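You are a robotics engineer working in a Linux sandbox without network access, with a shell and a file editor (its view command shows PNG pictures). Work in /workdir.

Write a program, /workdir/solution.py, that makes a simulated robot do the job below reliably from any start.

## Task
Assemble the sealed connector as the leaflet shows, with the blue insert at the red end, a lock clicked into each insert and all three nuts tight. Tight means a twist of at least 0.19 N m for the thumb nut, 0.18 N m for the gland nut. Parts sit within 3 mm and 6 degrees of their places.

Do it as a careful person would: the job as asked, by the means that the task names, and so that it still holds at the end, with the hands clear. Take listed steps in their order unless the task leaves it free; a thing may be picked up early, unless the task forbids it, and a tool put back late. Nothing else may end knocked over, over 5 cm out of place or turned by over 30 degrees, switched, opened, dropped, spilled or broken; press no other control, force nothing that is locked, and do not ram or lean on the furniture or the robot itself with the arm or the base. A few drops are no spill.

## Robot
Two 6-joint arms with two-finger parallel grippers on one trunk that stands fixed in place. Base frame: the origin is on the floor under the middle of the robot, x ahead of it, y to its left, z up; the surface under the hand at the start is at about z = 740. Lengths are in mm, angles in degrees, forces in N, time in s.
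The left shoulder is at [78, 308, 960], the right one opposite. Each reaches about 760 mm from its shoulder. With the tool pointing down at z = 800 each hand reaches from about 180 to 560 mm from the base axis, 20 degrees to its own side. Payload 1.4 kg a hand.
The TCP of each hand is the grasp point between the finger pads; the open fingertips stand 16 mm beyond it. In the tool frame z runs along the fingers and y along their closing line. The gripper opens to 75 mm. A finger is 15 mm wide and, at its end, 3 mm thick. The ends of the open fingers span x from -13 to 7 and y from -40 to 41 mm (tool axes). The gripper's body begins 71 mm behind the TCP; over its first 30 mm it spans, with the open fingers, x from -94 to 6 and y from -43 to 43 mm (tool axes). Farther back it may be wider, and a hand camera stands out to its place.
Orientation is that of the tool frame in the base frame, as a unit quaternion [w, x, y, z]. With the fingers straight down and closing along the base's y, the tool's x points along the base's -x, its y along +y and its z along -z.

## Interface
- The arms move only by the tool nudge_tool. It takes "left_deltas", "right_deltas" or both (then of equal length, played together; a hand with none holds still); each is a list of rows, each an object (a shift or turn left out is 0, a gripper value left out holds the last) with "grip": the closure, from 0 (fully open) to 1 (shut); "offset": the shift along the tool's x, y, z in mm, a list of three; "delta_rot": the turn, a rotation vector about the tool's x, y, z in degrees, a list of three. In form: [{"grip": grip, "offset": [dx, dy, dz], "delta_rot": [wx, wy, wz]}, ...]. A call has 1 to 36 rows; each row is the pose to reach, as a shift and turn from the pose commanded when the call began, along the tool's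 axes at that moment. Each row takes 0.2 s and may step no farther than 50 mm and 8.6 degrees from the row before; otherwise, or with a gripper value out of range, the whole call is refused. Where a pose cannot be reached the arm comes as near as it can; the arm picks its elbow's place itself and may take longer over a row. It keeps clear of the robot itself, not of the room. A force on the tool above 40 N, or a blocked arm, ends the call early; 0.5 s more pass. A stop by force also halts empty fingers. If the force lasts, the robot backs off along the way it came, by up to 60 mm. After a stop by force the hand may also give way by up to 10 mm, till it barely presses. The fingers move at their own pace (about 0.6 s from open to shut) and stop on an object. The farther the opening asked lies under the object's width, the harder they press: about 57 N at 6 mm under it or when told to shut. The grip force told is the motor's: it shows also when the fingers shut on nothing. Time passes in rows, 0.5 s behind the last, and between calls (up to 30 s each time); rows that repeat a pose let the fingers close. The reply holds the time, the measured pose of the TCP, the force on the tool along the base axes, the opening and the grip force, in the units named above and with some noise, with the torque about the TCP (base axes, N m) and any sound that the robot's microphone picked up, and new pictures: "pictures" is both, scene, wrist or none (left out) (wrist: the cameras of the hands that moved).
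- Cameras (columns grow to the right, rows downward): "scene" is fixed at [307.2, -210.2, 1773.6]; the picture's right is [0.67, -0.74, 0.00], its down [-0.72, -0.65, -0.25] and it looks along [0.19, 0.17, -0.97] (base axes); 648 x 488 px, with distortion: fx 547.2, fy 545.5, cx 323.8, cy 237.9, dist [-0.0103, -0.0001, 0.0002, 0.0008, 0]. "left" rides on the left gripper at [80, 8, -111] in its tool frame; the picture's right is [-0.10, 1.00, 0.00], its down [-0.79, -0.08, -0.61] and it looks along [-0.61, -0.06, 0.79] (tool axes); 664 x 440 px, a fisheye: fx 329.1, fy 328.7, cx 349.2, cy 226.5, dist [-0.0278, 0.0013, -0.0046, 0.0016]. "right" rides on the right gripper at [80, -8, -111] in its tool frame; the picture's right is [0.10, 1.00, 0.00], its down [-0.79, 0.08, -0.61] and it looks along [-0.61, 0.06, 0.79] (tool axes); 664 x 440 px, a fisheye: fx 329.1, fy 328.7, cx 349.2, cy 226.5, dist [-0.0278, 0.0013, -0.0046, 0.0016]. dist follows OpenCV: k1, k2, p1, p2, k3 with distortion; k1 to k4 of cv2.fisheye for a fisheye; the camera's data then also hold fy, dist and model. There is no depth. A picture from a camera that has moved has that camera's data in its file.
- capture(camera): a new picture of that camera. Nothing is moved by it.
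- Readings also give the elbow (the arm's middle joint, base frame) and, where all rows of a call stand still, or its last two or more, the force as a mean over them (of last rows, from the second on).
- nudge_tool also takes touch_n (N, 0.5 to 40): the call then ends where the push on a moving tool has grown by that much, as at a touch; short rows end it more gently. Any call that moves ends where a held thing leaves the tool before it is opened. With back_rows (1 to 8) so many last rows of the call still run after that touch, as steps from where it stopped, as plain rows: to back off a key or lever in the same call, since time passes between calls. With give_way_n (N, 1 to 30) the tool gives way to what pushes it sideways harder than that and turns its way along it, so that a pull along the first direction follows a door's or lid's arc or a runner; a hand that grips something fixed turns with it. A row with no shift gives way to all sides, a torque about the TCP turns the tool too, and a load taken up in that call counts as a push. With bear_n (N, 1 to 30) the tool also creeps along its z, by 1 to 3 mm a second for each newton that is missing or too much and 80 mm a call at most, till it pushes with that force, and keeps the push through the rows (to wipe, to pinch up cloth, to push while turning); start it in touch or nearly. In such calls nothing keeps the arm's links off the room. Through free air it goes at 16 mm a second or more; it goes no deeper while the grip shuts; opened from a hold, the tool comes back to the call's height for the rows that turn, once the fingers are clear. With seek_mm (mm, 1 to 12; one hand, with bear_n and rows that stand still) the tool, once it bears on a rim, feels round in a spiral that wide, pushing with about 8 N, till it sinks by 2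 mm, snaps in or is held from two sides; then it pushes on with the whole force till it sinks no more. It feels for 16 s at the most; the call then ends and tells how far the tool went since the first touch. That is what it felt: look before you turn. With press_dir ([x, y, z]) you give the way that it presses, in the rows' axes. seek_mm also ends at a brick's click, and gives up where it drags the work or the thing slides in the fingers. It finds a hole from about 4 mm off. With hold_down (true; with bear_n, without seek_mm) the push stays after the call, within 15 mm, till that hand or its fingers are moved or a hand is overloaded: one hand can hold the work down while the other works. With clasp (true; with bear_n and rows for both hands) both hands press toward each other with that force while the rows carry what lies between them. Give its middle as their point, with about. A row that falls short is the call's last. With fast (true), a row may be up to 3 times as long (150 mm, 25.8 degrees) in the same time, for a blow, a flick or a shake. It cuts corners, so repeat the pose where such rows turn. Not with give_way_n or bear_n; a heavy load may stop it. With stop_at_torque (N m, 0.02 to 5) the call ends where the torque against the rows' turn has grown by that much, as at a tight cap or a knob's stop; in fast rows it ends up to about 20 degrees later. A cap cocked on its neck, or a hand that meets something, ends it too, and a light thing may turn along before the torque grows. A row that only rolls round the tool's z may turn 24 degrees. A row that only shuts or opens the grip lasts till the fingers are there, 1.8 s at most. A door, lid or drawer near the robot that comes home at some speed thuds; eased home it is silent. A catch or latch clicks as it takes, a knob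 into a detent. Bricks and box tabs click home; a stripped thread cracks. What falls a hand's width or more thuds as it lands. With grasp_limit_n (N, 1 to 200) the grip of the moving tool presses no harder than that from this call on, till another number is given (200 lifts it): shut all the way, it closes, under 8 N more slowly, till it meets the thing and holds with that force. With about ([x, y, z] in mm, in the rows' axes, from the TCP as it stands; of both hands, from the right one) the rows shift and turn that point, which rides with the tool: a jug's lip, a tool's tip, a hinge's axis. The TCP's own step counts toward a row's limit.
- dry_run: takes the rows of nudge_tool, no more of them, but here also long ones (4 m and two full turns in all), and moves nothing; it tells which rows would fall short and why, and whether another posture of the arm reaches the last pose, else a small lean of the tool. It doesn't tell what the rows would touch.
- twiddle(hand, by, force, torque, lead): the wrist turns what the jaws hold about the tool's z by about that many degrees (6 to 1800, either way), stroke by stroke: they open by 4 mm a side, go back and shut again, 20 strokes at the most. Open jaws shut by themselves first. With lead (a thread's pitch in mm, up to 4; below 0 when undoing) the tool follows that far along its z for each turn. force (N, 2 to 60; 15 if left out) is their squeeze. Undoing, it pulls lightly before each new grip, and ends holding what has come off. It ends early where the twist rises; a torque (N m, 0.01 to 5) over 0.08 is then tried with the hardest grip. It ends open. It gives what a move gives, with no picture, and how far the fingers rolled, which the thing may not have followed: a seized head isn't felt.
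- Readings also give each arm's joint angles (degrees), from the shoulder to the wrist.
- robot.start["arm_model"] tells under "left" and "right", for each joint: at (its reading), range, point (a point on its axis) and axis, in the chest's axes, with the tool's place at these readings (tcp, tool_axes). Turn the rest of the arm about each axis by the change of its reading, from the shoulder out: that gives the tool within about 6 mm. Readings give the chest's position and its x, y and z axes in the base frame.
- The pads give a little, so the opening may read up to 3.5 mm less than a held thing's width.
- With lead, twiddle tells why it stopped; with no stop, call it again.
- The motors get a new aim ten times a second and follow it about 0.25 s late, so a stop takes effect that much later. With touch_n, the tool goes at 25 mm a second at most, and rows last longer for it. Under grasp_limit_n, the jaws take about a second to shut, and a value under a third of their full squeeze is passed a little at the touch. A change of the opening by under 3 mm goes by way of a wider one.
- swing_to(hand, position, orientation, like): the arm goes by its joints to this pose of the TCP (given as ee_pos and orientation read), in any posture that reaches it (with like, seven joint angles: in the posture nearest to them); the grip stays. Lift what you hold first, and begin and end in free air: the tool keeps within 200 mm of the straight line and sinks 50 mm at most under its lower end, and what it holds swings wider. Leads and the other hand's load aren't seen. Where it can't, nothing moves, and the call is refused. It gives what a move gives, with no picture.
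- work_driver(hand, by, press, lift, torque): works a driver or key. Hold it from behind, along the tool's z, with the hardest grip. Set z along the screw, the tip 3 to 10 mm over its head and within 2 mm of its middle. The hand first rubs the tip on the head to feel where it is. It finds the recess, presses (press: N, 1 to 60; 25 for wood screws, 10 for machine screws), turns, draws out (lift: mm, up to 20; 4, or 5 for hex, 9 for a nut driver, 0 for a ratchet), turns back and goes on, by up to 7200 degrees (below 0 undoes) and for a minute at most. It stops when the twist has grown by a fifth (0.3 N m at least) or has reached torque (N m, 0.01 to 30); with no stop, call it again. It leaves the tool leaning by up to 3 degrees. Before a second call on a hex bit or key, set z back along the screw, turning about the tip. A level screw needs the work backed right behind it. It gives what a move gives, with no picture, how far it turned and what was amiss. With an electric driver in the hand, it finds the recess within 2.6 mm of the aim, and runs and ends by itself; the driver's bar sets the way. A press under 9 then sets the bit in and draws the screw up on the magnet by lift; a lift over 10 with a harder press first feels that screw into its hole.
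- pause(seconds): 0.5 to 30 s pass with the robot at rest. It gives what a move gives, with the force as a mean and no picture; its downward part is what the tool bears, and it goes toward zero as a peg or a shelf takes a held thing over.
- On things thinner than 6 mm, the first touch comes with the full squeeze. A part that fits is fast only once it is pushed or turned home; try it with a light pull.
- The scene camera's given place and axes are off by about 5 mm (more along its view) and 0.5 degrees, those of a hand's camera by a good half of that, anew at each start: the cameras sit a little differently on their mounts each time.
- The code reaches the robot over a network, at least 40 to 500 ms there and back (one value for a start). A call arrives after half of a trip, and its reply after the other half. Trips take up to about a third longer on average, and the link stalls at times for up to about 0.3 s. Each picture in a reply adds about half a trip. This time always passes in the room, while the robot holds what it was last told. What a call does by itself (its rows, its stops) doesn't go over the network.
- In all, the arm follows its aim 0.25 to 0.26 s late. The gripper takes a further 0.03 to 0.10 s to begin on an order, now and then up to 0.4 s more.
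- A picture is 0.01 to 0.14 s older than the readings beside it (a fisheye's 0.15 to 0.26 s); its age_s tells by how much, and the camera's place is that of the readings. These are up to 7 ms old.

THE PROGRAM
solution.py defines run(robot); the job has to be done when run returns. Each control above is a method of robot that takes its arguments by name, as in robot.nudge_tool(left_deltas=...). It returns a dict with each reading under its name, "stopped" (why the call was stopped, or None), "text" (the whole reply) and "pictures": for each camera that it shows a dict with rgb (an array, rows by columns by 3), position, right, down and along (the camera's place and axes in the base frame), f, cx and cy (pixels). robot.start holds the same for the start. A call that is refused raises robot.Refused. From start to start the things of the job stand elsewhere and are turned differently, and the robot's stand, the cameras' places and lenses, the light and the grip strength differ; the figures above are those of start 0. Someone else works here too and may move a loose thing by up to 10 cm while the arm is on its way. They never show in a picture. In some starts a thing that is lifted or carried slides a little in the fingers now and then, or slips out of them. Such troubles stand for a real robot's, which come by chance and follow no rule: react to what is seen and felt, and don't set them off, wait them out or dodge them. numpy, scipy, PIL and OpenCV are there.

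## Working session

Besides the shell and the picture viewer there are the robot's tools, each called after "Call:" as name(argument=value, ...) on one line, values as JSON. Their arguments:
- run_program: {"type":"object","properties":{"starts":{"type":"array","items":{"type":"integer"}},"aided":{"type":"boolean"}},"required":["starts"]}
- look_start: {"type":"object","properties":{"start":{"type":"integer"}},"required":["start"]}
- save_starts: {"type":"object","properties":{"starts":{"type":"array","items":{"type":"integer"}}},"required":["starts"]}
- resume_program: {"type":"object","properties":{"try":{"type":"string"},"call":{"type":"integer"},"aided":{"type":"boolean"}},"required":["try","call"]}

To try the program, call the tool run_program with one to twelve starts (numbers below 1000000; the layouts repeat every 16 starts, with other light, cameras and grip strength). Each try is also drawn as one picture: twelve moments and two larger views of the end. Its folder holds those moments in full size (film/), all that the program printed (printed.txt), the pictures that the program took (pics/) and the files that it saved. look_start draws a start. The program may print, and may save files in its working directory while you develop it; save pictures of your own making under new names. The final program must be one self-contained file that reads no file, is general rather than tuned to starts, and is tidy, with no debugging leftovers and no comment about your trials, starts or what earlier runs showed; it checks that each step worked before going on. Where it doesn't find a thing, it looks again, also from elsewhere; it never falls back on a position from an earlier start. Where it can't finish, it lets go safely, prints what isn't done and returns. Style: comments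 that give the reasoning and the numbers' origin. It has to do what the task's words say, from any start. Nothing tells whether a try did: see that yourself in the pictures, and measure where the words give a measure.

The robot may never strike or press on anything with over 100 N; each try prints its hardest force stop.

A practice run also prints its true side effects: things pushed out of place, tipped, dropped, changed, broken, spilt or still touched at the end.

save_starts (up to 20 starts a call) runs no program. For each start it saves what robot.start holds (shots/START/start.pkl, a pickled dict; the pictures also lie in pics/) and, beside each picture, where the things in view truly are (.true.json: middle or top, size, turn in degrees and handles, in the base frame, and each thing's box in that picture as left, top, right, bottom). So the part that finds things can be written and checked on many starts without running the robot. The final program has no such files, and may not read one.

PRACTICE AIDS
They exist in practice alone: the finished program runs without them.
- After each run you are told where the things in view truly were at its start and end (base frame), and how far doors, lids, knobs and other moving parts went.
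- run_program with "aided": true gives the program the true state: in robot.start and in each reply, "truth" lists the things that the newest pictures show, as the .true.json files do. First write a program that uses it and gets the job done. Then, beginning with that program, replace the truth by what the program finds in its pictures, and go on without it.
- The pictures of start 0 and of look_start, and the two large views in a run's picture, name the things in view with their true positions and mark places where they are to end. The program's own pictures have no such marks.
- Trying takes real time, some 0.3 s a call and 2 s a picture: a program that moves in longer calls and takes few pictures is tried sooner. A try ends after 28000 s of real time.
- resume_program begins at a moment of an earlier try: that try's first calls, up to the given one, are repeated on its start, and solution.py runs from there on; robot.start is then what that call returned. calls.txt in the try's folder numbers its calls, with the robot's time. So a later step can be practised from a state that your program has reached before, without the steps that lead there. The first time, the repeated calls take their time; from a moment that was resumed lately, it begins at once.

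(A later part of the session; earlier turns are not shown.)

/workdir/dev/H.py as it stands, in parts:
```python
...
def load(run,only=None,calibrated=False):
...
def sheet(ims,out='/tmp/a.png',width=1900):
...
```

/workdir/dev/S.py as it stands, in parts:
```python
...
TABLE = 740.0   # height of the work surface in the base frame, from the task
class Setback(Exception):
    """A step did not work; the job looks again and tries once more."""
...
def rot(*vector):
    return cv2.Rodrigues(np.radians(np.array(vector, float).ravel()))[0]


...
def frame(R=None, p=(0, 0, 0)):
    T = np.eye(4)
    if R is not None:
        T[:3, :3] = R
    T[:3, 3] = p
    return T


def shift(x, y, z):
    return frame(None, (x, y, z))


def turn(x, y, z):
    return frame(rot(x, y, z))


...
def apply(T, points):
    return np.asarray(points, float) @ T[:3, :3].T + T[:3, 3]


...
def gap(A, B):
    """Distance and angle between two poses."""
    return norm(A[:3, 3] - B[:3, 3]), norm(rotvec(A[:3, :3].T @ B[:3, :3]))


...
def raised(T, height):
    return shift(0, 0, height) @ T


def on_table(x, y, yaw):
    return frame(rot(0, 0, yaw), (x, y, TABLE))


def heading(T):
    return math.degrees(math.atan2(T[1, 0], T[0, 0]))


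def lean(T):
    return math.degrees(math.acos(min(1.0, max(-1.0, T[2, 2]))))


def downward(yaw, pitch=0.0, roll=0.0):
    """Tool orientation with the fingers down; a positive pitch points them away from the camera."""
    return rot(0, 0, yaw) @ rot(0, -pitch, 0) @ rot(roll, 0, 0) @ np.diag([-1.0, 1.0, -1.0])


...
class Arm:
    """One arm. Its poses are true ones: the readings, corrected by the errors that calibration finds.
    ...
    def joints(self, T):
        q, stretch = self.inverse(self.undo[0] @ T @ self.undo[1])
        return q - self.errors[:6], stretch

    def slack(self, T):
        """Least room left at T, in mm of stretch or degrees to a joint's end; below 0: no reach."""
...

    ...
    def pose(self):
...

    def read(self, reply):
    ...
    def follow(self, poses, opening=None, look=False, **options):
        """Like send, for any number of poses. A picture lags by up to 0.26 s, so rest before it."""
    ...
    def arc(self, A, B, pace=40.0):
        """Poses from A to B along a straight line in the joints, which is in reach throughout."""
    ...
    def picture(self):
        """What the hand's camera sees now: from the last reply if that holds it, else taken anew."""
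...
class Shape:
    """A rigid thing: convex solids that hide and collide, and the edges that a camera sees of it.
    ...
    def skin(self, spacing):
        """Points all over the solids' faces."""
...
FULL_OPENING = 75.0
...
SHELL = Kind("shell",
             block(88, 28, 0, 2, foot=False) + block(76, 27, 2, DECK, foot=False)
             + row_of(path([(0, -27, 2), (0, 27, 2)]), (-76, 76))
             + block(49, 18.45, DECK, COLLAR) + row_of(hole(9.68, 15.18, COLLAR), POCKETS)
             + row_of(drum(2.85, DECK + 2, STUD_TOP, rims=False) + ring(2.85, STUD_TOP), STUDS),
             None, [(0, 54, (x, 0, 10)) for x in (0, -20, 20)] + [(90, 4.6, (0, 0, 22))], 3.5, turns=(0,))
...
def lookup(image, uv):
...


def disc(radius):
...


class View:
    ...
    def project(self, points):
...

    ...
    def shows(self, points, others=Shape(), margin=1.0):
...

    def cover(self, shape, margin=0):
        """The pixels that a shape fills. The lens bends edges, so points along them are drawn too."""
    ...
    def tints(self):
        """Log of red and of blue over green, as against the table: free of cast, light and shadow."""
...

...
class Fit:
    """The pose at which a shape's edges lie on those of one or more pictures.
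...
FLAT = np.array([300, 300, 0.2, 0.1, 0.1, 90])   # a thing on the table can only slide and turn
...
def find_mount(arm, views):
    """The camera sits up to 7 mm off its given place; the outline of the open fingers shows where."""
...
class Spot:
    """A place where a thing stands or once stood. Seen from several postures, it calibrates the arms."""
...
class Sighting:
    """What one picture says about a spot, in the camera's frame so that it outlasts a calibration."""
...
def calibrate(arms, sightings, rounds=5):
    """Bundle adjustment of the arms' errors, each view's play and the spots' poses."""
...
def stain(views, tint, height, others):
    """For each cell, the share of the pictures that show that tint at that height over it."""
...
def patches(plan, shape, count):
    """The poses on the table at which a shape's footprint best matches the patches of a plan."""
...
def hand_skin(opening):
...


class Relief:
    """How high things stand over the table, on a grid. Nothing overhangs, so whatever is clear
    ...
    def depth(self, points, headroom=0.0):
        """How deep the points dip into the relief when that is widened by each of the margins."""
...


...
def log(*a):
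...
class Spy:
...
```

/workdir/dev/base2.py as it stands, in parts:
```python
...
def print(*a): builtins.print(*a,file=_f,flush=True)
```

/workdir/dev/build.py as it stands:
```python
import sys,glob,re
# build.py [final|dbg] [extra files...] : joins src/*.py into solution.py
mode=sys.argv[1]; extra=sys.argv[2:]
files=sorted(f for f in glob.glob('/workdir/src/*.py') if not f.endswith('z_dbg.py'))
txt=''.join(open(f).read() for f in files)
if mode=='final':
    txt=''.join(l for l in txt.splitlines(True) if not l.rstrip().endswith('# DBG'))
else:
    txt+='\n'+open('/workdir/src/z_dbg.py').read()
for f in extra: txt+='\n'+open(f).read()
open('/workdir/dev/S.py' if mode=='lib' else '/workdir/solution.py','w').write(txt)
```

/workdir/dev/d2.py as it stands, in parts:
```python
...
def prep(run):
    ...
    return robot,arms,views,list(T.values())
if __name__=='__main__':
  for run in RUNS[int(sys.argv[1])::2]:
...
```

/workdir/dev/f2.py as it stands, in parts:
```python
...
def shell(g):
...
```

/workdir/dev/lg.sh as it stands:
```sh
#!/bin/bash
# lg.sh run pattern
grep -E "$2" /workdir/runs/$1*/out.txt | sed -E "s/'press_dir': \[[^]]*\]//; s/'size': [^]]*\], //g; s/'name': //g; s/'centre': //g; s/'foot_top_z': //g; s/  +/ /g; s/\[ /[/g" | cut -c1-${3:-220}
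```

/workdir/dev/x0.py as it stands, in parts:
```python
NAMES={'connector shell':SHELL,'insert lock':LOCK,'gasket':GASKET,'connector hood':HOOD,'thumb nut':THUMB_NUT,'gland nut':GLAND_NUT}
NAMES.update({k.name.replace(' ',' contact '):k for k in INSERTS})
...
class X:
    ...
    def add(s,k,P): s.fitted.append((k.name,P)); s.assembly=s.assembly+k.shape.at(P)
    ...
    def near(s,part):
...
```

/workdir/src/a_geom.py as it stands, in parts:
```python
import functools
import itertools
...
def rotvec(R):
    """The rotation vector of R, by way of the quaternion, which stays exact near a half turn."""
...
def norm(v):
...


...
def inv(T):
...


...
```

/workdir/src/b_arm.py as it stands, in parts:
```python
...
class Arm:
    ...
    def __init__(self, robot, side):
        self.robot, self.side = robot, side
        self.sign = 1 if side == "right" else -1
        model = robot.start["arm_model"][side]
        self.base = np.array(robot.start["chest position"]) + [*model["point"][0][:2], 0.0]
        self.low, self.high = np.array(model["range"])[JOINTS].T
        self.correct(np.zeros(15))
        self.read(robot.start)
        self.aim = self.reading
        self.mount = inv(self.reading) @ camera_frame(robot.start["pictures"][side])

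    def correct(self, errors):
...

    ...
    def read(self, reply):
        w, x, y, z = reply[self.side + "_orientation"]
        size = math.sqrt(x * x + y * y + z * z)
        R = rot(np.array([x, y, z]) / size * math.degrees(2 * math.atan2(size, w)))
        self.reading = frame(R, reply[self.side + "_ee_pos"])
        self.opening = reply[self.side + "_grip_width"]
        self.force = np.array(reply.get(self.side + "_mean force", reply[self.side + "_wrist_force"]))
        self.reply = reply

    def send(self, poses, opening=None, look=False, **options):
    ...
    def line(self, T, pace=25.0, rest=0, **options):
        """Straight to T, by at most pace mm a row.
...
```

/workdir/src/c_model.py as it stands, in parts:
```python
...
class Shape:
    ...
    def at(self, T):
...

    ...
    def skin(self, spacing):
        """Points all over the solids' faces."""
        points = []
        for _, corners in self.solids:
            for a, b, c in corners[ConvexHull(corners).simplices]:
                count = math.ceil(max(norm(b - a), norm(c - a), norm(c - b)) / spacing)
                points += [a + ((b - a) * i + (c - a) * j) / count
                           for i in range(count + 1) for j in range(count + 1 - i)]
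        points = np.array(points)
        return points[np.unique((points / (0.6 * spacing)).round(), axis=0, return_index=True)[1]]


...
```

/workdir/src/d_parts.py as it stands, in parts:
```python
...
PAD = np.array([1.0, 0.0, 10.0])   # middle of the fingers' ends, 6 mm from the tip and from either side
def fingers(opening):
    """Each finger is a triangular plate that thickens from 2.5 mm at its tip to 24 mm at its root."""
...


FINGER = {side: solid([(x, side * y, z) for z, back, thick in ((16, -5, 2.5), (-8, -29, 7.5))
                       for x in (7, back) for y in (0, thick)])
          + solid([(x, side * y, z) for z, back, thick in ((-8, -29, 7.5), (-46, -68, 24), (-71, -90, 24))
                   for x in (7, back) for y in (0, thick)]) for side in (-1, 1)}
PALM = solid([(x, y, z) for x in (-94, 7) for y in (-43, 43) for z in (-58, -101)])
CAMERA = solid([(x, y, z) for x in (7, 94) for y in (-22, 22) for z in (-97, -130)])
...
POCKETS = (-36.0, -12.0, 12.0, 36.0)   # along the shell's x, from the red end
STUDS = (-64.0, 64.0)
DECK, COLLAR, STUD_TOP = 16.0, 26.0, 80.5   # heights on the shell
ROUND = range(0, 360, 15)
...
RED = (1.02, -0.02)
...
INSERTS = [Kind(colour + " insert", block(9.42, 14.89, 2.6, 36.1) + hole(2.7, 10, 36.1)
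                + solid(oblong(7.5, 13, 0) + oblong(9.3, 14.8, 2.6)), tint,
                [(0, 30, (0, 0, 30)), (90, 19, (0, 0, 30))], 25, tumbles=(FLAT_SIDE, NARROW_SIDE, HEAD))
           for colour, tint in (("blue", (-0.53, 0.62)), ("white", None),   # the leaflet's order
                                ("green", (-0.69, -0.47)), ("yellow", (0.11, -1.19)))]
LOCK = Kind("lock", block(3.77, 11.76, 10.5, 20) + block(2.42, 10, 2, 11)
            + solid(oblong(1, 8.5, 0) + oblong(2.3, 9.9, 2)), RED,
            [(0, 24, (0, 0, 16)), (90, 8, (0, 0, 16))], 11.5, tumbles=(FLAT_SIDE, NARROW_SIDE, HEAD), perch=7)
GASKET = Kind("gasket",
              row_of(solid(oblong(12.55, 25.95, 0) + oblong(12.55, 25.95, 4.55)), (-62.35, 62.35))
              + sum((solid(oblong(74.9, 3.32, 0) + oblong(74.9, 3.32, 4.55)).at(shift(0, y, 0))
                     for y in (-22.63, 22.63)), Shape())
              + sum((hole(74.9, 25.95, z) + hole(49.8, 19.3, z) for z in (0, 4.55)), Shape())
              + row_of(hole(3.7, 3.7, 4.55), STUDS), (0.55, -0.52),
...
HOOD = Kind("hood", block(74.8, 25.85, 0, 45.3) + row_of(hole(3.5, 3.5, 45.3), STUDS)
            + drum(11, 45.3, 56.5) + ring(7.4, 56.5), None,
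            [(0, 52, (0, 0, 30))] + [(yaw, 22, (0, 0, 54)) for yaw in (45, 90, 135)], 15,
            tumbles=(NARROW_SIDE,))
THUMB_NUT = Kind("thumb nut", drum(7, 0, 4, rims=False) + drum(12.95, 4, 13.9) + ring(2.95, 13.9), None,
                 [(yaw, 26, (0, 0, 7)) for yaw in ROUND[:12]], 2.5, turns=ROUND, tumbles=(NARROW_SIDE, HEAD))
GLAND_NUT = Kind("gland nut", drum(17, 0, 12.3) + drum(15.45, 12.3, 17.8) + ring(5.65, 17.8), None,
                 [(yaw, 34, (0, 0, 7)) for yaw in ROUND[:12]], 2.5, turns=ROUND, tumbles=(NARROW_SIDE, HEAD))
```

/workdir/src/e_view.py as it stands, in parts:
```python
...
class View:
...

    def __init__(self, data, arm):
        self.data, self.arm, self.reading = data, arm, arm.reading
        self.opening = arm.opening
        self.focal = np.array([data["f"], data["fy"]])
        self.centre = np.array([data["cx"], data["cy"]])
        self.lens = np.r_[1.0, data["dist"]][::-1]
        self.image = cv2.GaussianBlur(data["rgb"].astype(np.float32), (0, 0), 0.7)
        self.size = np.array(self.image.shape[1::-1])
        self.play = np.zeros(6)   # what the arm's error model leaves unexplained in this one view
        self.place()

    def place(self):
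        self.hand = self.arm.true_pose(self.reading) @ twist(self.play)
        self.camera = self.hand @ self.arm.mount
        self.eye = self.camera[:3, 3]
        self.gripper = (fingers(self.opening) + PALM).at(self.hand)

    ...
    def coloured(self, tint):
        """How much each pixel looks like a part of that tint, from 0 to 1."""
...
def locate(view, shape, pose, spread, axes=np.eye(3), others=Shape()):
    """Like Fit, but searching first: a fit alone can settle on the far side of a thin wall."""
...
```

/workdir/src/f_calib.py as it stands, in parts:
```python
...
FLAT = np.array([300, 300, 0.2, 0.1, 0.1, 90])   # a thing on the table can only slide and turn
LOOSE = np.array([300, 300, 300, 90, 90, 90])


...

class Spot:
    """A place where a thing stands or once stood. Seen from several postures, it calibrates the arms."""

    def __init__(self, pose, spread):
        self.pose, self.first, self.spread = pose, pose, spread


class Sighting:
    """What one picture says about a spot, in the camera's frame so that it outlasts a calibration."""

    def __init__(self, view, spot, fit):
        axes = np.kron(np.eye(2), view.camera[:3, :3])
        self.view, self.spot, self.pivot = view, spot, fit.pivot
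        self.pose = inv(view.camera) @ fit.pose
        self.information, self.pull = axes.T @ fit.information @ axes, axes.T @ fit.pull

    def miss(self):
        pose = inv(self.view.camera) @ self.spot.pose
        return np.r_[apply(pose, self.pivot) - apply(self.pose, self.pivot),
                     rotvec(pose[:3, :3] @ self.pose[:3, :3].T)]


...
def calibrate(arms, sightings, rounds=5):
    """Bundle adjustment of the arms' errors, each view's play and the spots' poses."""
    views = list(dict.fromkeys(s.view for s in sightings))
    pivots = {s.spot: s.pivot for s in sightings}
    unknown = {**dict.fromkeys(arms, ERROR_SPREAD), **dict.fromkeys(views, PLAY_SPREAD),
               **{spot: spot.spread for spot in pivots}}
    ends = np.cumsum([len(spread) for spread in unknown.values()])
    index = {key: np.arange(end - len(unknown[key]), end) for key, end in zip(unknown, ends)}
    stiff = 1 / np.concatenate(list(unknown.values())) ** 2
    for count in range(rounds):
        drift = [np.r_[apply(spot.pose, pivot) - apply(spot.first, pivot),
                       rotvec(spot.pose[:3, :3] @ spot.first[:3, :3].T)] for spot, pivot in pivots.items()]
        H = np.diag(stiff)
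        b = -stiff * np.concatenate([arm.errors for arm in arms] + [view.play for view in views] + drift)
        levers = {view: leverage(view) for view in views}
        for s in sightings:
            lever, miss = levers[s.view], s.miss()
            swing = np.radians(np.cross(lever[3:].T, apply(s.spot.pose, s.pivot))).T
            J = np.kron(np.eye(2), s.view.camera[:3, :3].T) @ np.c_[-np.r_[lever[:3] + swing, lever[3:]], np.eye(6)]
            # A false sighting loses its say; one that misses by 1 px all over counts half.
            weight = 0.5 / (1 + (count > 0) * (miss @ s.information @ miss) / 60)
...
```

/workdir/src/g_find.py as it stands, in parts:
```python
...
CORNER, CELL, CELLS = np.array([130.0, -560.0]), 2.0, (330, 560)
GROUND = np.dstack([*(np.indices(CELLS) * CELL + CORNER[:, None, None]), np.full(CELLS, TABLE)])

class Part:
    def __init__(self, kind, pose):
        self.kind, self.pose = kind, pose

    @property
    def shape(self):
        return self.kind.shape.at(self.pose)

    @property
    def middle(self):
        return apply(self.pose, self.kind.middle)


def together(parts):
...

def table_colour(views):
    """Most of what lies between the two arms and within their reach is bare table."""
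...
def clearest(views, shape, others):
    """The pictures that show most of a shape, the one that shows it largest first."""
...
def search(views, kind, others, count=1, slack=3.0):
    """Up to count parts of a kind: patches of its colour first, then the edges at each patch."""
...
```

```bash
cd /workdir; cat >> src/g_find.py <<'E'


def carve(views, others):
    """How high unknown things stand over each cell: all space but that through which bare table shows."""
    ground = GROUND[::2, ::2]
    levels = np.arange(2, 60, 4)
    free = np.zeros(levels.shape + ground.shape[:2], bool)
    seen = free.copy()
    for view in views:
        red, blue = view.tints.transpose(2, 0, 1)
        bare = (np.abs(blue - red + 0.075) < 0.125) & (np.abs(red + blue) < 0.15)   # shade is a little warm
        known = view.blind | view.cover(others, 7)
        marks = np.dstack([cv2.erode((bare & ~view.blind).astype(np.uint8), disc(2)), ~bare & ~known])
        for i, level in enumerate(levels):
            found = lookup(marks, view.project(ground + [0, 0, level])) > 0
            free[i] |= found[..., 0]
            seen[i] |= found[..., 1]
    height = 4.0 * np.cumprod(seen & ~free, 0).sum(0)
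    height = cv2.morphologyEx(height.astype(np.float32), cv2.MORPH_OPEN, np.ones((2, 2)))
    return np.kron(height, np.ones((2, 2), np.float32))
E
cat > src/i_look.py <<'E'


# ---------------------------------------------------------------- looking round
SIGHT = np.array([-0.33, 0.0, 0.94])   # in the tool frame: the middle of what the fingers leave in view
SURE = 0.55   # true parts score 0.6 and more, look-alikes 0.45 and less


class Bench:
    """What is known of the table and the things on it, and the looking that keeps it known."""

    def __init__(self, robot):
        self.arms = [Arm(robot, side) for side in ("left", "right")]
        self.shell, self.parts, self.hold = None, [], None
        self.clutter = np.zeros(CELLS, np.float32)
        self.sightings, self.away = [], set()

    def things(self, but=None):
        return [part for part in [self.shell] + self.parts if part not in (None, but)]

    def relief(self, but=None):
        return Relief([part.shape for part in self.things(but)], self.clutter)

    def travel(self, arm, T, **options):
        """Up, across and down. Lifts fall some 6 mm short and loads sag, hence the wide headroom."""
        for other in set(self.arms) - {arm}:
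            self.park(other)
        self.away.discard(arm)
        hold = self.hold if self.hold and self.hold.arm is arm else None
        points = hand_skin(max(arm.opening, options.get("opening", 0)))
        if hold:
            points = np.vstack([points, apply(hold.pose, hold.part.kind.shape.skin(10))])
        relief = self.relief(hold and hold.part)

        def over(P, height):
            P = raised(P, max(0, TABLE + height - apply(P, points)[:, 2].min()))
            for _ in range(40):   # high up the arm does not reach as far
                if arm.slack(P) < 2:
                    P = shift(*(arm.base - P[:3, 3]) * [0.01, 0.01, 0]) @ P
            return P

        for height in (35, 55, 80, 115):
            A, B = over(arm.pose, height), over(T, height)
            way = np.vstack([apply(P, points) for P in arm.arc(A, B, 15)])
            if not relief.depth(way, 28).any() and way[:, 2].min() > TABLE + 20:
                break
        arm.aim = arm.reading
        if not (arm.follow(arm.arc(arm.pose, A, 25) + [A])
                and arm.follow(arm.arc(A, B) + [B] + arm.arc(B, T, 25), **options)):
            raise Setback(f"the {arm.side} arm was stopped on its way")

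    def park(self, arm):
        """Beside the robot, out of the other arm's way."""
        if arm not in self.away:
            self.away = set(self.arms)
            self.travel(arm, frame(downward(0), (270, -430 * arm.sign, 985)))
            self.away = {arm}

    def look(self, arm, point, distance=290, yaw=0, least_pitch=-10):
        """A picture of a point from as steeply above as the arm can take it, or None."""
        bearing = math.degrees(math.atan2(*(point - arm.base)[1::-1]))
        for pitch in range(least_pitch, 50, 5):
            R = rot(0, 0, bearing) @ rot(0, -pitch, 0) @ downward(yaw)
            T = frame(R, point - R @ (arm.mount[:3, 3] + distance * SIGHT))
            T = raised(T, max(0, TABLE + 125 - apply(T, hand_skin(FULL_OPENING))[:, 2].min()))
            if arm.slack(T) > 10:
                empty = not (self.hold and self.hold.arm is arm)
                self.travel(arm, T, look=True, **{"opening": FULL_OPENING} if empty else {})
                return arm.picture()

    def sweep(self, arm):
        """Pictures of the arm's half of the table."""
        spots = ((340, 240), (340, 50), (470, 40), (470, 240), (610, 220), (610, 40))
        return [view for x, y in spots if (view := self.look(arm, np.array([x, -y * arm.sign, TABLE])))]

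    def circle(self, arm, point):
        """Pictures of a point in postures that differ enough to tell the arm's errors apart."""
        return [view for yaw, pitch in ((-75, -10), (0, -10), (0, 35), (75, -10))
                if (view := self.look(arm, point, 230, yaw, pitch))]

    def survey(self):
        views = []
        for arm in self.arms:
            own = self.sweep(arm)
            find_mount(arm, own)
            arm.table_colour = table_colour(own)
            views += own
        self.views = views
        self.first_shell(views)
        self.calibrate([self.shell], views)
        for kind, count in STOCK:
            self.adopt(search(views, kind, together(self.things()), count)[:count], views)
        self.clutter = carve(views, together(self.things()))
        corners = np.vstack([part.shape.corners[:, :2] for part in self.things()])
        self.bounds = ConvexHull(corners).equations   # between the parts there is surely table

    def adopt(self, found, views):
        parts = [part for merit, part in found if merit > SURE]
        self.parts += parts
        self.calibrate([part for part in parts if lean(part.pose) < 4 and not part.kind.perch], views)

    def first_shell(self, views):
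        """Before calibration pictures disagree by centimetres, so each one is searched by itself."""
        found = [pair for view in views for pair in search([view], SHELL, Shape(), slack=6)[:1]]
        for _, part in sorted(found, key=lambda pair: -pair[0])[:4]:
            close = [view for arm in self.arms[::-1] for view in self.circle(arm, part.middle - [0, 0, 25])]
            views += close
            found = [(*pair, view) for view in close for pair in search([view], SHELL, Shape(), slack=6)[:1]]
            if sum(merit > SURE for merit, _, _ in found) > 1:
                self.shell = max(found, key=lambda triple: triple[0])[1]
                self.shell.pose = on_table(*self.shell.pose[:2, 3], heading(self.shell.pose))
                spot = Spot(self.shell.pose, FLAT)
                for merit, part, view in found:
                    if merit > SURE:
                        flip = 180 * (gap(part.pose, spot.pose)[1] > 90)
                        fit = Fit([view], SHELL.shape, part.pose @ turn(0, 0, flip), [5, 5, 5, 3, 3, 3])
                        self.sightings.append(Sighting(view, spot, fit))
                calibrate(self.arms, self.sightings)
                self.shell.pose, self.shell.spot = spot.pose, spot
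                self.red_end(views)
                return
        raise Setback("the shell was not found")
E
cd dev; cat > d3.py <<'E'
from H import *
robot,arms,views=load('005_start0',only=[])
for arm in arms.values():
  for x,y,d,yaw,lp in [(x,y,290,0,-10) for x,y in ((340, 240), (340, 50), (470, 40), (470, 240), (610, 220), (610, 40))]+[(560,s*arm.sign,230,a,b) for s in (60,) for a,b in ((-75, -10), (0, -10), (0, 35), (75, -10))]:
    point=np.array([x,-y*arm.sign,740.]) ; bearing = math.degrees(math.atan2(*(point - arm.base)[1::-1]))
    for pitch in range(lp, 50, 5):
        R = rot(0, 0, bearing) @ rot(0, -pitch, 0) @ downward(yaw)
        T = frame(R, point - R @ (arm.mount[:3, 3] + d * SIGHT)); up=max(0, TABLE + 125 - apply(T, hand_skin(FULL_OPENING))[:, 2].min())
        T = raised(T, up)
        if arm.slack(T)>10: print(arm.side,point[:2],yaw,pitch,round(up),T[:3,3].round(),arm.joints(T)[0].round()); break
    else: print(arm.side,point,yaw,'none')
E
python3 d3.py
```

```text
left [340. 240.] 0 -10 0 [350. 230. 901.] [13. 27. 92. 71. 90.  1.]
left [340.  50.] 0 -5 0 [334.  45. 902.] [43. 39. 70. 75. 90.  1.]
left [470.  40.] 0 5 0 [441.  49. 899.] [33. 52. 48. 75. 90.  1.]
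left [470. 240.] 0 0 0 [453. 235. 901.] [ 9. 40. 68. 72. 90.  1.]
left [610. 220.] 0 15 0 [553. 220. 891.] [ 9. 52. 49. 64. 90.  1.]
left [610.  40.] 0 20 0 [543.  63. 886.] [26. 60. 37. 64. 90.  1.]
left [560. -60.] -75 25 65 [516. -35. 897.] [ 41.  51.  54.  50.  92. -70.]
left [560. -60.] 0 30 50 [516. -38. 882.] [37. 54. 51. 45. 90.  1.]
left [560. -60.] 0 35 54 [509. -33. 882.] [37. 46. 67. 32. 91.  1.]
left [560. -60.] 75 25 58 [531. -37. 897.] [31. 56. 45. 54. 88. 71.]
right [ 340. -240.] 0 -10 0 [ 351. -229.  902.] [13. 27. 91. 72. 90.  1.]
right [340. -50.] 0 -5 0 [334. -45. 903.] [43. 40. 70. 76. 90.  1.]
right [470. -40.] 0 5 0 [441. -49. 900.] [33. 52. 47. 76. 90.  1.]
right [ 470. -240.] 0 0 0 [ 454. -234.  902.] [ 9. 41. 67. 72. 90.  1.]
right [ 610. -220.] 0 15 0 [ 553. -220.  893.] [ 9. 52. 49. 64. 90.  1.]
right [610. -40.] 0 25 2 [532. -68. 882.] [26. 47. 61. 46. 90.  1.]
right [560. -60.] -75 15 47 [544. -70. 891.] [21. 55. 46. 64. 89. 70.]
right [560. -60.] 0 20 42 [528. -66. 882.] [27. 53. 50. 57. 90.  1.]
right [560. -60.] 0 35 53 [505. -77. 882.] [27. 31. 91. 22. 91.  1.]
right [560. -60.] 75 15 51 [527. -69. 891.] [ 31.  49.  56.  60.  91. -69.]
```

```bash
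cd /workdir; cat dev/x1.py | head -12; dev/lg.sh 020 "ST (stroke|tight)" 170 | tail -12; dev/lg.sh 022 "snap" 200 | head -3; grep -h "gasket" runs/017_start7/out.txt | head -3 | cut -c1-200; grep -h -A6 "TAKE gasket" runs/01[4-7]_start7/out.txt | cut -c1-150 | head -0; python3 - <<'E'
import re
t=open('/workdir/runs/017_start7/out.txt').read().split('\n')
print([re.search(r' w ([\d.]+)',l).group(1) for l in t if ' w ' in l][:14])
E
```

```text
def run(robot):
    x=X(robot,STATE)
    for k,px in zip(INSERTS,POCKETS):
        p=x.find(k); seat=shift(px,0,6)
        a,held,t=x.take(p,seat,ok=lambda g:g.width==30)
        held=x.align(a,p,held,shift(px,0,29)@turn(0,0,t)); x.where(a,held)
        x.press(a,12,3,seek_mm=4,look=True); x.where(a,held); v=a.picture(); x.see_shell(a,v,k.shape.at(v.hand@held)); x.where(a,held)
        x.press(a,25,8); x.where(a,held)
        v=x.release(a,p,30); x.parts.remove(p)
        tr=x.near(p); x.add(k,shift(px,0,tr['foot_top_z'][0]-740))
    x.save('ins')
[155] ST stroke 5 9.9 [-0.9 0.6 13. ] -0.02 -> [0.3 0.1 12.9] 0.05 1.0 32.0 
[162] ST stroke 6 9.9 [-0.2 2.1 14.4] -0.02 -> [0.9 1.8 2.4] -0.19 0.32 32.4 stopped in row 9 (right hand): the torque grew by the amount asked; the commanded pose is now
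[169] ST tight 59 56.2 [2.1 1.3 26.7] 0.24 
[170] ST tight 64 60.5 [1.1 0.7 25.6] 0.27 
[171] ST tight 69 65.6 [1.8 0.5 25.6] 0.21 
[172] ST tight 74 68.3 [-0.3 0.8 25.7] 0.68 
[173] ST tight 79 73.4 [-0.7 0.5 26. ] 0.69 
[174] ST tight 84 77.9 [-0.6 0.5 26.2] 0.69 
[175] ST tight 89 83.4 [-0.3 1.3 24.9] 0.69 
[176] ST tight 94 88.4 [-0.4 -0.9 24.9] 0.71 
[177] ST tight 99 93.4 [0.1 -0.3 24. ] 0.65 
[178] ST tight 104 98.3 [1.9 0.9 25.1] 0.84 
[138] r 2 at [418.1 -125.8 797.4] err [1. 2.2 2.2 0.5 -0.1 -0.2] F [0.3 -0.4 5. ] w 22.8 heard: snap
[138] PUSH -11.5 [3.1 -4.4 -9.3] [0.2 0.4 -0.2] [0.3 -0.4 5. ] heard: snap
[22] TAKE gasket right 3.1 0 52 0
[52] TRUTH {'name': 'gasket', 'centre': [443.0, -78.0, 758.0], 'size': [150.0, 52.0, 5.0], 'yaw': -70.0, 'tilt': 0, 'foot_top_z': [756.0, 761.0]} {'name': 'connector shell', 'centre': [443.0, -77.0, 7
[52] SAVED gasket
['65.2', '65.2', '65.2', '50.8', '50.8', '50.8', '50.8', '50.8', '50.8', '50.8', '50.8', '50.8', '50.8', '50.8']
```

```bash
cd /workdir; python3 - <<'E'
s=open('src/f_calib.py').read()
old=s[s.index('class Spot:'):s.index('class Sighting:')]
s=s.replace(old,'')
s=s.replace('LOOSE = np.array([300, 300, 300, 90, 90, 90])\n','')
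s=s.replace('''    """What one picture says about a spot, in the camera's frame so that it outlasts a calibration."""''','''    """What one picture says about a part, in the camera's frame so that it outlasts a calibration."""''')
s=s.replace("each view's play and the spots' poses","each view's play and the poses of parts on the table")
s=s.replace('''               **{spot: spot.spread for spot in pivots}}''','''               **dict.fromkeys(pivots, FLAT)}''')
s=s.replace('''        drift = [np.r_[apply(spot.pose, pivot) - apply(spot.first, pivot),
                       rotvec(spot.pose[:3, :3] @ spot.first[:3, :3].T)] for spot, pivot in pivots.items()]
''','''        drift = [np.r_[0, 0, part.pose[2, 3] - TABLE, np.degrees(np.cross([0, 0, 1], part.pose[:3, 2]))]
                 for part in pivots]
''')
s=s.replace('spot','part')
open('src/f_calib.py','w').write(s.rstrip()+'\n')

s=open('src/d_parts.py').read()
s+='''
# The job in the leaflet's order: each kind with its seat on the shell. All seats are measured.
PLUGS = ([(kind, shift(x, 0, 6)) for kind, x in zip(INSERTS, POCKETS)]
         + [(LOCK, shift(x, 0, 31.5)) for x in POCKETS])
COVERS = [(GASKET, shift(0, 0, DECK)), (HOOD, shift(0, 0, DECK + GASKET.size[2]))]
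NUTS = [(THUMB_NUT, shift(x, 0, 67)) for x in STUDS] + [(GLAND_NUT, shift(0, 0, 67))]
STEPS = PLUGS + COVERS + NUTS
'''
open('src/d_parts.py','w').write(s)

s=open('src/b_arm.py').read()
s=s.replace('''        self.correct(np.zeros(15))
''','''        self.heard, self.table_colour = "", None
        self.correct(np.zeros(15))
''')
s=s.replace('''        self.reply = reply
''','''        self.torque = reply[self.side + "_ft_torque"][2]
        self.heard += "".join(line for line in reply["text"].splitlines() if line.startswith("heard"))
        self.reply = reply
''')
open('src/b_arm.py','w').write(s)
s=open('src/e_view.py').read()
s=s.replace('''    def __init__(self, data, arm):
        self.data, self.arm, self.reading = data, arm, arm.reading
        self.opening = arm.opening
''','''    def __init__(self, data, arm):
        self.data, self.arm, self.reading = data, arm, arm.reading
        self.opening, self.load = arm.opening, Shape()
''').replace("(fingers(self.opening) + PALM).at(self.hand)","(fingers(self.opening) + PALM + self.load).at(self.hand)")
open('src/e_view.py','w').write(s)
E
cat > src/h_plan.py <<'E'


# ---------------------------------------------------------------- planning
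FINGER_SKIN = {side: np.vstack([shape.corners, Shape(shape.solids[:1]).skin(4),
                                Shape(shape.solids[1:]).skin(10)]) for side, shape in FINGER.items()}
PALM_SKIN = (PALM + CAMERA).skin(12)
HOVER = 45.0   # from this far above a grip the camera sees the whole part past the fingers
STEEP = -0.49   # the tool leans by 60 degrees at most, or the camera would meet the table


def hand_skin(opening):
    return np.vstack([skin + [0, side * opening / 2, 0] for side, skin in FINGER_SKIN.items()] + [PALM_SKIN])


def cells(points):
    index = ((points[..., :2] - CORNER) / CELL).round().astype(int)
    return tuple(np.moveaxis(np.clip(index, 0, np.array(CELLS) - 1), -1, 0))


def heights(shape):
    height = np.zeros(CELLS, np.float32)
    for _, corners in shape.solids:
        layer = np.zeros_like(height)
        outline = ((corners[:, :2] - CORNER)[:, ::-1] * 16 / CELL).astype(np.int32)
        cv2.fillConvexPoly(layer, cv2.convexHull(outline), float(corners[:, 2].max() - TABLE), shift=4)
        height = np.maximum(height, layer)
    return height


def room(blocked):
    """For each cell, the distance to the nearest blocked one."""
    return cv2.distanceTransform((~blocked).astype(np.uint8), cv2.DIST_L2, 5) * CELL


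class Relief:
    """How high things stand over the table. Nothing overhangs, so whatever is clear of the relief
    can also be reached from straight above."""

    MARGINS, WEIGHTS = (2, 4, 8, 14), np.array([2.0, 0.4, 0.08, 0.02])

    def __init__(self, height):
        self.grown = np.stack([cv2.dilate(height, disc(int(margin / CELL))) for margin in self.MARGINS], -1)

    def depth(self, points, headroom=0.0):
        """How deep the points dip into the relief when that is widened by each of the margins."""
        top = self.grown[cells(points)]
        return np.maximum((top > 0) * (top + headroom + TABLE - points[:, 2:]), 0).max(0)

    def crowding(self, points):
        return np.minimum(self.depth(points), 12) @ self.WEIGHTS


class Grip:
    """A way to hold a part: the tool's pose in the part's frame."""

    def __init__(self, pose, width, pitch, rank):
        self.pose, self.width, self.pitch, self.rank = pose, width, pitch, rank
        self.opening = min(FULL_OPENING, width + 14)   # 7 mm a side: twice what a close look errs by
        self.skin = hand_skin(self.opening)


def grips(part):
    """The ways to take a part as it lies: from above, with the closing line about level."""
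    kind, tips = part.kind, FINGER[1].corners
    for rank, (yaw, width, pad) in enumerate(kind.holds):
        for flip, pitch in itertools.product((0, 180), range(-180, 180, 5)):
            G = shift(*pad) @ frame(downward(yaw + flip, pitch)) @ shift(*-PAD)
            T = part.pose @ G
            if T[2, 2] > STEEP or abs(T[2, 1]) > 0.4:
                continue
            if abs(pitch) <= 60:
                G = raised(G, max(0, kind.floor - apply(G, tips)[:, 2].min()))
            T = part.pose @ G
            G = inv(part.pose) @ raised(T, max(0, TABLE + 0.7 - apply(T, tips)[:, 2].min()))
            if kind.shape.distance(apply(G, PALM_SKIN)).min() > 4:
                yield Grip(G, width, pitch, rank / len(kind.holds) * (kind.turns != ROUND))


def strain(arm, T, lift):
    """What it costs an arm to come down to T from lift above it; infinite where it can't."""
    slack = arm.slack(T) if T[2, 2] <= STEEP else 0
    slack = min(slack, arm.slack(raised(T, lift))) if slack >= 4 else 0
    if slack < 4 or apply(T, CAMERA.corners)[:, 2].min() < TABLE + 8:
        return math.inf
    return 25 / slack + ((180 - lean(T)) / 30) ** 2


Move = collections.namedtuple("Move", "cost arm grip goal")


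def cheapest(picks, goals, surcharge):
    """The best pairing of a pick (cost, arm, grip) with one of that arm's goals (cost, pose).

    Both come cheapest first, so that most pairs need no look.
    """
    best = Move(math.inf, None, None, None)
    for cost, arm, grip in picks:
        for extra, goal in goals[arm]:
            if cost + extra >= best.cost:
                break
            total = cost + extra + strain(arm, goal @ grip.pose, 70)
            if total < best.cost:
                best = min(best, Move(total + surcharge(grip, goal), arm, grip, goal), key=lambda m: m.cost)
    return best
E
sed -i 's/^import functools/import collections\nimport copy\nimport functools/' src/a_geom.py
cat > src/i_look.py <<'E'


# ---------------------------------------------------------------- looking round
SIGHT = np.array([-0.33, 0.0, 0.94])   # in the tool frame: the middle of what the fingers leave in view
SURE = 0.55   # the merit that parts reach and look-alikes don't


class Bench:
    """What is known of the table and the things on it, and the looking that keeps it known."""

    def __init__(self, robot):
        self.arms = [Arm(robot, side) for side in ("left", "right")]
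        self.shell, self.parts, self.hold = None, [], None
        self.clutter = np.zeros(CELLS, np.float32)
        self.bounds, self.main, self.parked = None, None, set()
        self.chance = np.random.default_rng(0)

    def things(self, *but):
        held = self.hold and self.hold.part
        return [part for part in [self.shell] + self.parts if part not in (None, held, *but)]

    def relief(self, *but):
        return Relief(np.maximum(heights(together(self.things(*but))), self.clutter))

    def load(self, arm):
        """What the hand holds, in its own frame."""
        hold = self.hold
        return hold.part.kind.shape.at(hold.pose) if hold and hold.arm is arm else Shape()

    def travel(self, arm, T, **options):
        for other in set(self.arms) - {arm}:
            self.park(other)
        self.parked.discard(arm)
        self.fly(arm, T, **options)

    def park(self, arm):
        """Beside the robot, out of the other arm's way."""
        if arm not in self.parked:
            self.fly(arm, frame(downward(0), (270, -430 * arm.sign, 985)))
            self.parked.add(arm)

    def fly(self, arm, T, **options):
        """Up, across and down. Lifts fall some 6 mm short and loads sag, hence the wide headroom."""
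        points = hand_skin(max(arm.opening, options.get("opening", 0)))
        points, relief = np.vstack([points, self.load(arm).skin(10)]), self.relief()

        def over(P, height):
            P = raised(P, max(0, TABLE + height - apply(P, points)[:, 2].min()))
            for _ in range(40):   # high up the arm does not reach as far
                if arm.slack(P) < 2:
                    P = shift(*(arm.base - P[:3, 3]) * [0.01, 0.01, 0]) @ P
            return P

        for height in (35, 55, 80, 115):
            A, B = over(arm.pose, height), over(T, height)
            way = np.vstack([apply(P, points) for P in arm.arc(A, B, 15)])
            if not relief.depth(way, 28).any() and way[:, 2].min() > TABLE + 20:
                break
        arm.aim = arm.reading
        if not arm.follow(arm.arc(arm.pose, A, 25) + [A] + arm.arc(A, B) + [B] + arm.arc(B, T, 25), **options):
            raise Setback(f"the {arm.side} arm was stopped on its way")

    def look(self, arm, point, distance=290, yaw=0, least_pitch=-10):
        """A list with a picture of a point, from as steeply above as the arm can; empty if it can't."""
        bearing = math.degrees(math.atan2(*(point - arm.base)[1::-1]))
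        for pitch in range(least_pitch, 50, 5):
            R = rot(0, 0, bearing) @ rot(0, -pitch, 0) @ downward(yaw)
            T = frame(R, point - R @ (arm.mount[:3, 3] + distance * SIGHT))
            T = raised(T, max(0, TABLE + 125 - apply(T, hand_skin(FULL_OPENING))[:, 2].min()))
            if arm.slack(T) > 10:
                load = self.load(arm)
                self.travel(arm, T, look=True, **{} if load.solids else {"opening": FULL_OPENING})
                view = arm.picture()
                view.load = load
                view.place()
                return [view]
        return []

    def sweep(self, arm, distance=290):
        """Pictures of the arm's half of the table, never twice from quite the same places."""
        spots = np.array([(340, 240), (340, 50), (470, 40), (470, 240), (610, 220), (610, 40)])
        return [view for x, y in spots + self.chance.uniform(-20, 20, spots.shape)
                for view in self.look(arm, np.array([x, -y * arm.sign, TABLE]), distance)]

    def circle(self, arm, point):
        """Pictures of a point in postures that differ enough to tell the arm's errors apart."""
        return [view for yaw, pitch in ((-75, -10), (0, -10), (0, 35), (75, -10))
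                for view in self.look(arm, point, 230, yaw, pitch)]

    def survey(self):
        """Calibrate the arms and find everything."""
        self.shell, self.parts, views = None, [], []
        for arm in self.arms:
            own = self.sweep(arm)
            find_mount(arm, own)
            arm.table_colour = table_colour(own)
            views += own
        guess = max(glimpses(views), key=lambda glimpse: glimpse[0], default=None)
        if guess:
            views += [view for arm in self.arms[::-1] for view in self.circle(arm, guess[1].pose[:3, 3])]
        self.shell, self.parts = take_stock(self.arms, views)
        self.clutter = carve(views, together(self.things()))
        corners = together(self.things()).corners[:, :2]
        self.bounds = ConvexHull(corners).equations   # between the parts there is surely table
        # The arm on the side of the hood and nuts does the fitting.
        late = [part.middle for part in self.parts if part.kind in dict(COVERS + NUTS)]
        self.main = min(self.arms, key=lambda arm: sum(norm(place - arm.base) for place in late))

    def hunt(self, kind, near=None):
        """Look for a part that is not where it was or was never seen: round about, then everywhere."""
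        def rounds():
            if near is not None:
                arm = min(self.arms, key=lambda arm: norm(near - arm.base) - 120 * (arm not in self.parked))
                spot = np.r_[near[:2], TABLE]
                yield self.look(arm, spot, 250), False
                yield self.look(arm, spot, 250, -60) + self.look(arm, spot, 250, 60), False
            for distance in (290, 230):
                yield [view for arm in self.arms for view in self.sweep(arm, distance)], True

        views = []
        for more, everywhere in rounds():
            views += more
            found = search(views, kind, together(self.things()))
            log('HUNT', kind.name, [(round(m, 2), p.pose[:3, 3].round(), round(lean(p.pose))) for m, p in found[:3]])  # DBG
            if found and found[0][0] > SURE + 0.1 * (not everywhere):
                part = found[0][1]
                self.clutter[room(heights(part.shape) > 0) < 6] = 0
                return part
        raise Setback(f"no {kind.name} was found")

    def find_shell(self):
        kind, near, self.shell = self.shell.kind, self.shell.pose, None
        try:
            self.shell = self.hunt(kind, near[:3, 3])
        finally:
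            self.shell = self.shell or Part(kind, near)
E
cat >> src/g_find.py <<'E'


def face_red_end(shell, views):
    """The shell's edges are the same either way round; its red end is to be the one at -x."""
    def redness(pose):
        end = apply(pose, [(-82, y, 2) for y in range(-24, 25, 4)])
        return sum(lookup(cv2.dilate(view.coloured(RED), disc(2)), view.project(end))[view.shows(end)].sum()
                   for view in views)
    shell.pose = max(shell.pose, shell.pose @ turn(0, 0, 180), key=redness)


def glimpses(views):
    """Before calibration pictures disagree by centimetres, so each is searched for the shell alone."""
    return [(*pair, view) for view in views for pair in search([view], SHELL, Shape(), slack=6)[:1]]


def take_stock(arms, views):
    """The shell and the loose parts. The shell calibrates the arms; each further part refines that."""
    found = sorted((glimpse for glimpse in glimpses(views) if glimpse[0] > SURE), key=lambda g: -g[0])
    found = [glimpse for glimpse in found if gap(glimpse[1].pose, found[0][1].pose)[0] < 70]
    if len(found) < 3:
        raise Setback("the shell was not found")
    shell = Part(SHELL, on_table(*found[0][1].pose[:2, 3], heading(found[0][1].pose)))
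    sightings, parts = [], []
    for _, part, view in found:
        pose = part.pose @ turn(0, 0, 180 * (gap(part.pose, shell.pose)[1] > 90))
        sightings.append(Sighting(view, shell, Fit([view], SHELL.shape, pose, [5, 5, 5, 3, 3, 3])))
    calibrate(arms, sightings)
    for kind in [HOOD] + INSERTS + [GLAND_NUT, GASKET, THUMB_NUT, LOCK]:   # the plainest first
        count, others = sum(k is kind for k, _ in STEPS), together([shell] + parts)
        new = search(views, kind, others, count)
        log('FOUND', kind.name, [(round(m, 2), *p.pose[:3, 3].round().tolist(), round(lean(p.pose))) for m, p in new[:count + 1]])  # DBG
        new = [part for merit, part in new[:count] if merit > SURE]
        for part in new:
            for view in clearest(views, part.shape, others)[:6 * (lean(part.pose) < 4 and not kind.perch)]:
                fit = locate(view, kind.shape, part.pose, [3, 3, 3, 0.7, 0.7, 1.5], others=others)
                sightings += [Sighting(view, part, fit)] * (fit.score > 0.65)
        parts += new
        calibrate(arms, sightings, 3)
    face_red_end(shell, views)
    return shell, parts
E
python3 - <<'E'
s=open('/workdir/src/c_model.py').read()
s=s.replace('''        points = np.array(points)
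        return points[np.unique''','''        points = np.reshape(points, (-1, 3))
        return points[np.unique''')
open('/workdir/src/c_model.py','w').write(s)
s=open('/workdir/src/g_find.py').read()
s=s.replace('''

class Part:''','''SURE = 0.55   # the merit that parts reach and look-alikes don't


class Part:''',1)
open('/workdir/src/g_find.py','w').write(s)
s=open('/workdir/src/i_look.py').read()
s=s.replace("SURE = 0.55   # the merit that parts reach and look-alikes don't\n","")
open('/workdir/src/i_look.py','w').write(s)
E
cat > dev/y1.py <<'E'
def run(robot):
    b=Bench(Spy(robot))
    try: b.survey()
    except Exception: log(traceback.format_exc())
E
python3 dev/build.py dbg dev/y1.py; cd dev; cat > d4.py <<'E'
from d2 import *
NAMES={'connector shell':SHELL,'insert lock':LOCK,'gasket':GASKET,'connector hood':HOOD,'thumb nut':THUMB_NUT,'gland nut':GLAND_NUT}
NAMES.update({k.name.replace(' ',' contact '):k for k in INSERTS})
def report(run,T,shell,parts,t0):
    out=[]; T=[t for t in T if t['name'] in NAMES]; used=set()
    for p in [shell]+parts:
        c=[t for t in T if NAMES[t['name']] is p.kind]; t=min(c,key=lambda t:norm(np.array(t['centre'])[:2]-p.middle[:2])); used.add(id(t))
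        e=p.middle-t['centre']; dy=(heading(p.pose)-t['yaw']+180)%360-180 if p.kind is SHELL else (heading(p.pose)-t['yaw']+90)%180-90
        if p.kind.turns==ROUND or t['tilt']>45: dy=0
        out.append((norm(e[:2]),abs(e[2]),abs(dy),abs(lean(p.pose)-t['tilt']),p.kind.name))
    A=np.array([o[:4] for o in out])
    print(run,len(parts),'med',np.median(A,0).round(1),'bad',[(o[4],*np.round(o[:4]).tolist()) for o in out if o[0]>6 or o[1]>4 or o[2]>6 or o[3]>6],'miss',[(t['name'],t['centre']) for t in T if id(t) not in used],round(time.time()-t0),flush=True)
if __name__=='__main__':
  L=[]; S.log=lambda *a:L.append(a)
  for run in sys.argv[1:]:
    robot,arms,views,T=prep(run); t0=time.time(); L.clear()
    shell,parts=take_stock(list(arms.values()),views); report(run,T,shell,parts,t0)
    print('   ',' '.join(a[1][:3]+':'+','.join(str(x[0]) for x in a[2]) for a in L))
E
python3 d4.py 005_start0 005_start2 > /tmp/o0 & sleep 2; python3 d4.py 005_start4 005_start13; wait; cat /tmp/o0
```

```text
005_start4 11 med [2.6 0.3 0.3 0.1] bad [('white insert', 457.0, 5.0, 8.0, 90.0), ('thumb nut', 588.0, 6.0, 0.0, 90.0), ('lock', 8.0, 11.0, 1.0, 0.0)] miss [('connector hood', [575.0, -236.0, 768.0]), ('insert lock', [523.0, 243.0, 744.0]), ('thumb nut', [385.0, -205.0, 747.0]), ('gland nut', [290.0, -127.0, 749.0])] 46
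    hoo:0.35,0.34 blu:0.96 whi:0.68,0.58 gre:0.89,0.63 yel:0.94,0.34 gla:0.45,0.38 gas:0.84,0.2 thu:0.7,0.55,0.54 loc:0.84,0.82,0.73,0.7,0.64
005_start13 6 med [6.7 0.3 0.9 0.1] bad [('shell', 7.0, 0.0, 1.0, 0.0), ('blue insert', 5.0, 0.0, 38.0, 90.0), ('green insert', 7.0, 0.0, 0.0, 0.0), ('thumb nut', 8.0, 0.0, 0.0, 0.0), ('lock', 7.0, 1.0, 1.0, 0.0)] miss [('white contact insert', [325.0, 163.0, 758.0]), ('yellow contact insert', [433.0, 205.0, 758.0]), ('connector hood', [615.0, -122.0, 768.0]), ('insert lock', [325.0, 258.0, 750.0]), ('insert lock', [383.0, 199.0, 750.0]), ('thumb nut', [454.0, -178.0, 747.0]), ('gland nut', [333.0, -131.0, 749.0])] 48
    hoo:0.36,0.32 blu:0.65,0.26 whi:0.47,0.44 gre:0.9 yel:0.52,0.34 gla:0.47,0.41 gas:0.74,0.26 thu:0.9,0.5,0.44 loc:0.86,0.76,0.52,0.5,0.5
005_start0 12 med [8.1 0.3 0.3 0.1] bad [('shell', 8.0, 0.0, 0.0, 0.0), ('blue insert', 7.0, 0.0, 0.0, 0.0), ('white insert', 490.0, 0.0, 49.0, 0.0), ('green insert', 7.0, 0.0, 0.0, 0.0), ('gland nut', 742.0, 6.0, 0.0, 90.0), ('gasket', 8.0, 1.0, 1.0, 1.0), ('thumb nut', 773.0, 7.0, 0.0, 91.0), ('thumb nut', 773.0, 10.0, 0.0, 90.0), ('lock', 7.0, 0.0, 0.0, 0.0), ('lock', 11.0, 5.0, 1.0, 1.0), ('lock', 8.0, 0.0, 1.0, 0.0)] miss [('connector hood', [522.0, -284.0, 768.0]), ('thumb nut', [408.0, -335.0, 747.0])] 43
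    hoo:0.42,0.36 blu:0.91,0.29 whi:0.7,0.69 gre:0.91,0.49 yel:0.73,0.44 gla:0.68,0.62 gas:0.92,0.32 thu:0.66,0.62,0.58 loc:0.82,0.78,0.77,0.69,0.59Traceback (most recent call last):
  File "/workdir/dev/d4.py", line 17, in <module>
    shell,parts=take_stock(list(arms.values()),views); report(run,T,shell,parts,t0)
                ~~~~~~~~~~^^^^^^^^^^^^^^^^^^^^^^^^^^^
  File "/workdir/dev/S.py", line 950, in take_stock
    raise Setback("the shell was not found")
S.Setback: the shell was not found
```

```bash
cd /workdir/dev; cat > d5.py <<'E'
from d4 import *
run=sys.argv[1]; robot,arms,views,T=prep(run); L=[]
S.log=lambda *a:None
g=glimpses(views); print([(round(m,2),p.pose[:2,3].round().tolist(),views.index(v)) for m,p,v in g])
ims=[]
sv=S.search
def spy(views,kind,others,count=1,slack=3.0):
    if kind.name in sys.argv[2:]:
        plan=stain(views,kind.tint,kind.size[2]/2,others); im=cv2.cvtColor((plan*255).astype(np.uint8),cv2.COLOR_GRAY2BGR)
        for P in patches(plan,kind.shape,8): cv2.circle(im,tuple(int(c) for c in cells(P[:3,3])[::-1]),3,(0,0,255),-1)
        for t in T:
            if NAMES.get(t['name']) is kind: cv2.circle(im,tuple(int(c) for c in cells(np.array(t['centre']))[::-1]),6,(0,255,0),1)
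        ims.append(im)
    return sv(views,kind,others,count,slack) if kind is SHELL else []
S.search=spy
try: take_stock(list(arms.values()),views)
except Setback: ims=[v.data['rgb'][::2,::2,::-1] for v in views]
sheet(ims,out=f'/tmp/{run}.png',width=1700)
E
python3 d5.py 005_start0 hood "thumb nut" lock & sleep 2; python3 d5.py 005_start2 hood; wait; python3 -c "
import cv2,numpy as np
a=cv2.imread('/tmp/005_start0.png');b=cv2.imread('/tmp/005_start2.png');w=max(a.shape[1],b.shape[1])
cv2.imwrite('/tmp/a.png',np.vstack([np.pad(i,((0,0),(0,w-i.shape[1]),(0,0))) for i in(a,b)]))"
```

```text
[(np.float64(0.31), [533.0, -304.0], 0), (np.float64(0.29), [502.0, -298.0], 1), (np.float64(0.9), [575.0, -86.0], 2), (np.float64(0.49), [571.0, -113.0], 3), (np.float64(0.43), [591.0, -69.0], 4), (np.float64(0.29), [561.0, -81.0], 5), (np.float64(0.84), [587.0, -89.0], 6), (np.float64(0.14), [301.0, -440.0], 7), (np.float64(0.39), [558.0, -124.0], 8), (np.float64(0.44), [569.0, -95.0], 9), (np.float64(0.87), [577.0, -88.0], 10), (np.float64(0.42), [570.0, -113.0], 11), (np.float64(0.39), [572.0, -90.0], 12), (np.float64(0.74), [579.0, -95.0], 13)]
[(np.float64(0.25), [750.0, -284.0], 0), (np.float64(0.26), [585.0, -353.0], 1), (np.float64(0.24), [614.0, -409.0], 2), (np.float64(0.59), [543.0, -82.0], 3), (np.float64(0.17), [580.0, -373.0], 4), (np.float64(0.54), [535.0, -85.0], 5), (np.float64(0.4), [539.0, -86.0], 6), (np.float64(0.14), [313.0, -113.0], 7), (np.float64(0.12), [309.0, -93.0], 8), (np.float64(0.17), [704.0, 124.0], 9), (np.float64(0.5), [536.0, -54.0], 10), (np.float64(0.48), [535.0, -55.0], 11), (np.float64(0.54), [536.0, -57.0], 12), (np.float64(0.15), [237.0, -93.0], 13)]
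```

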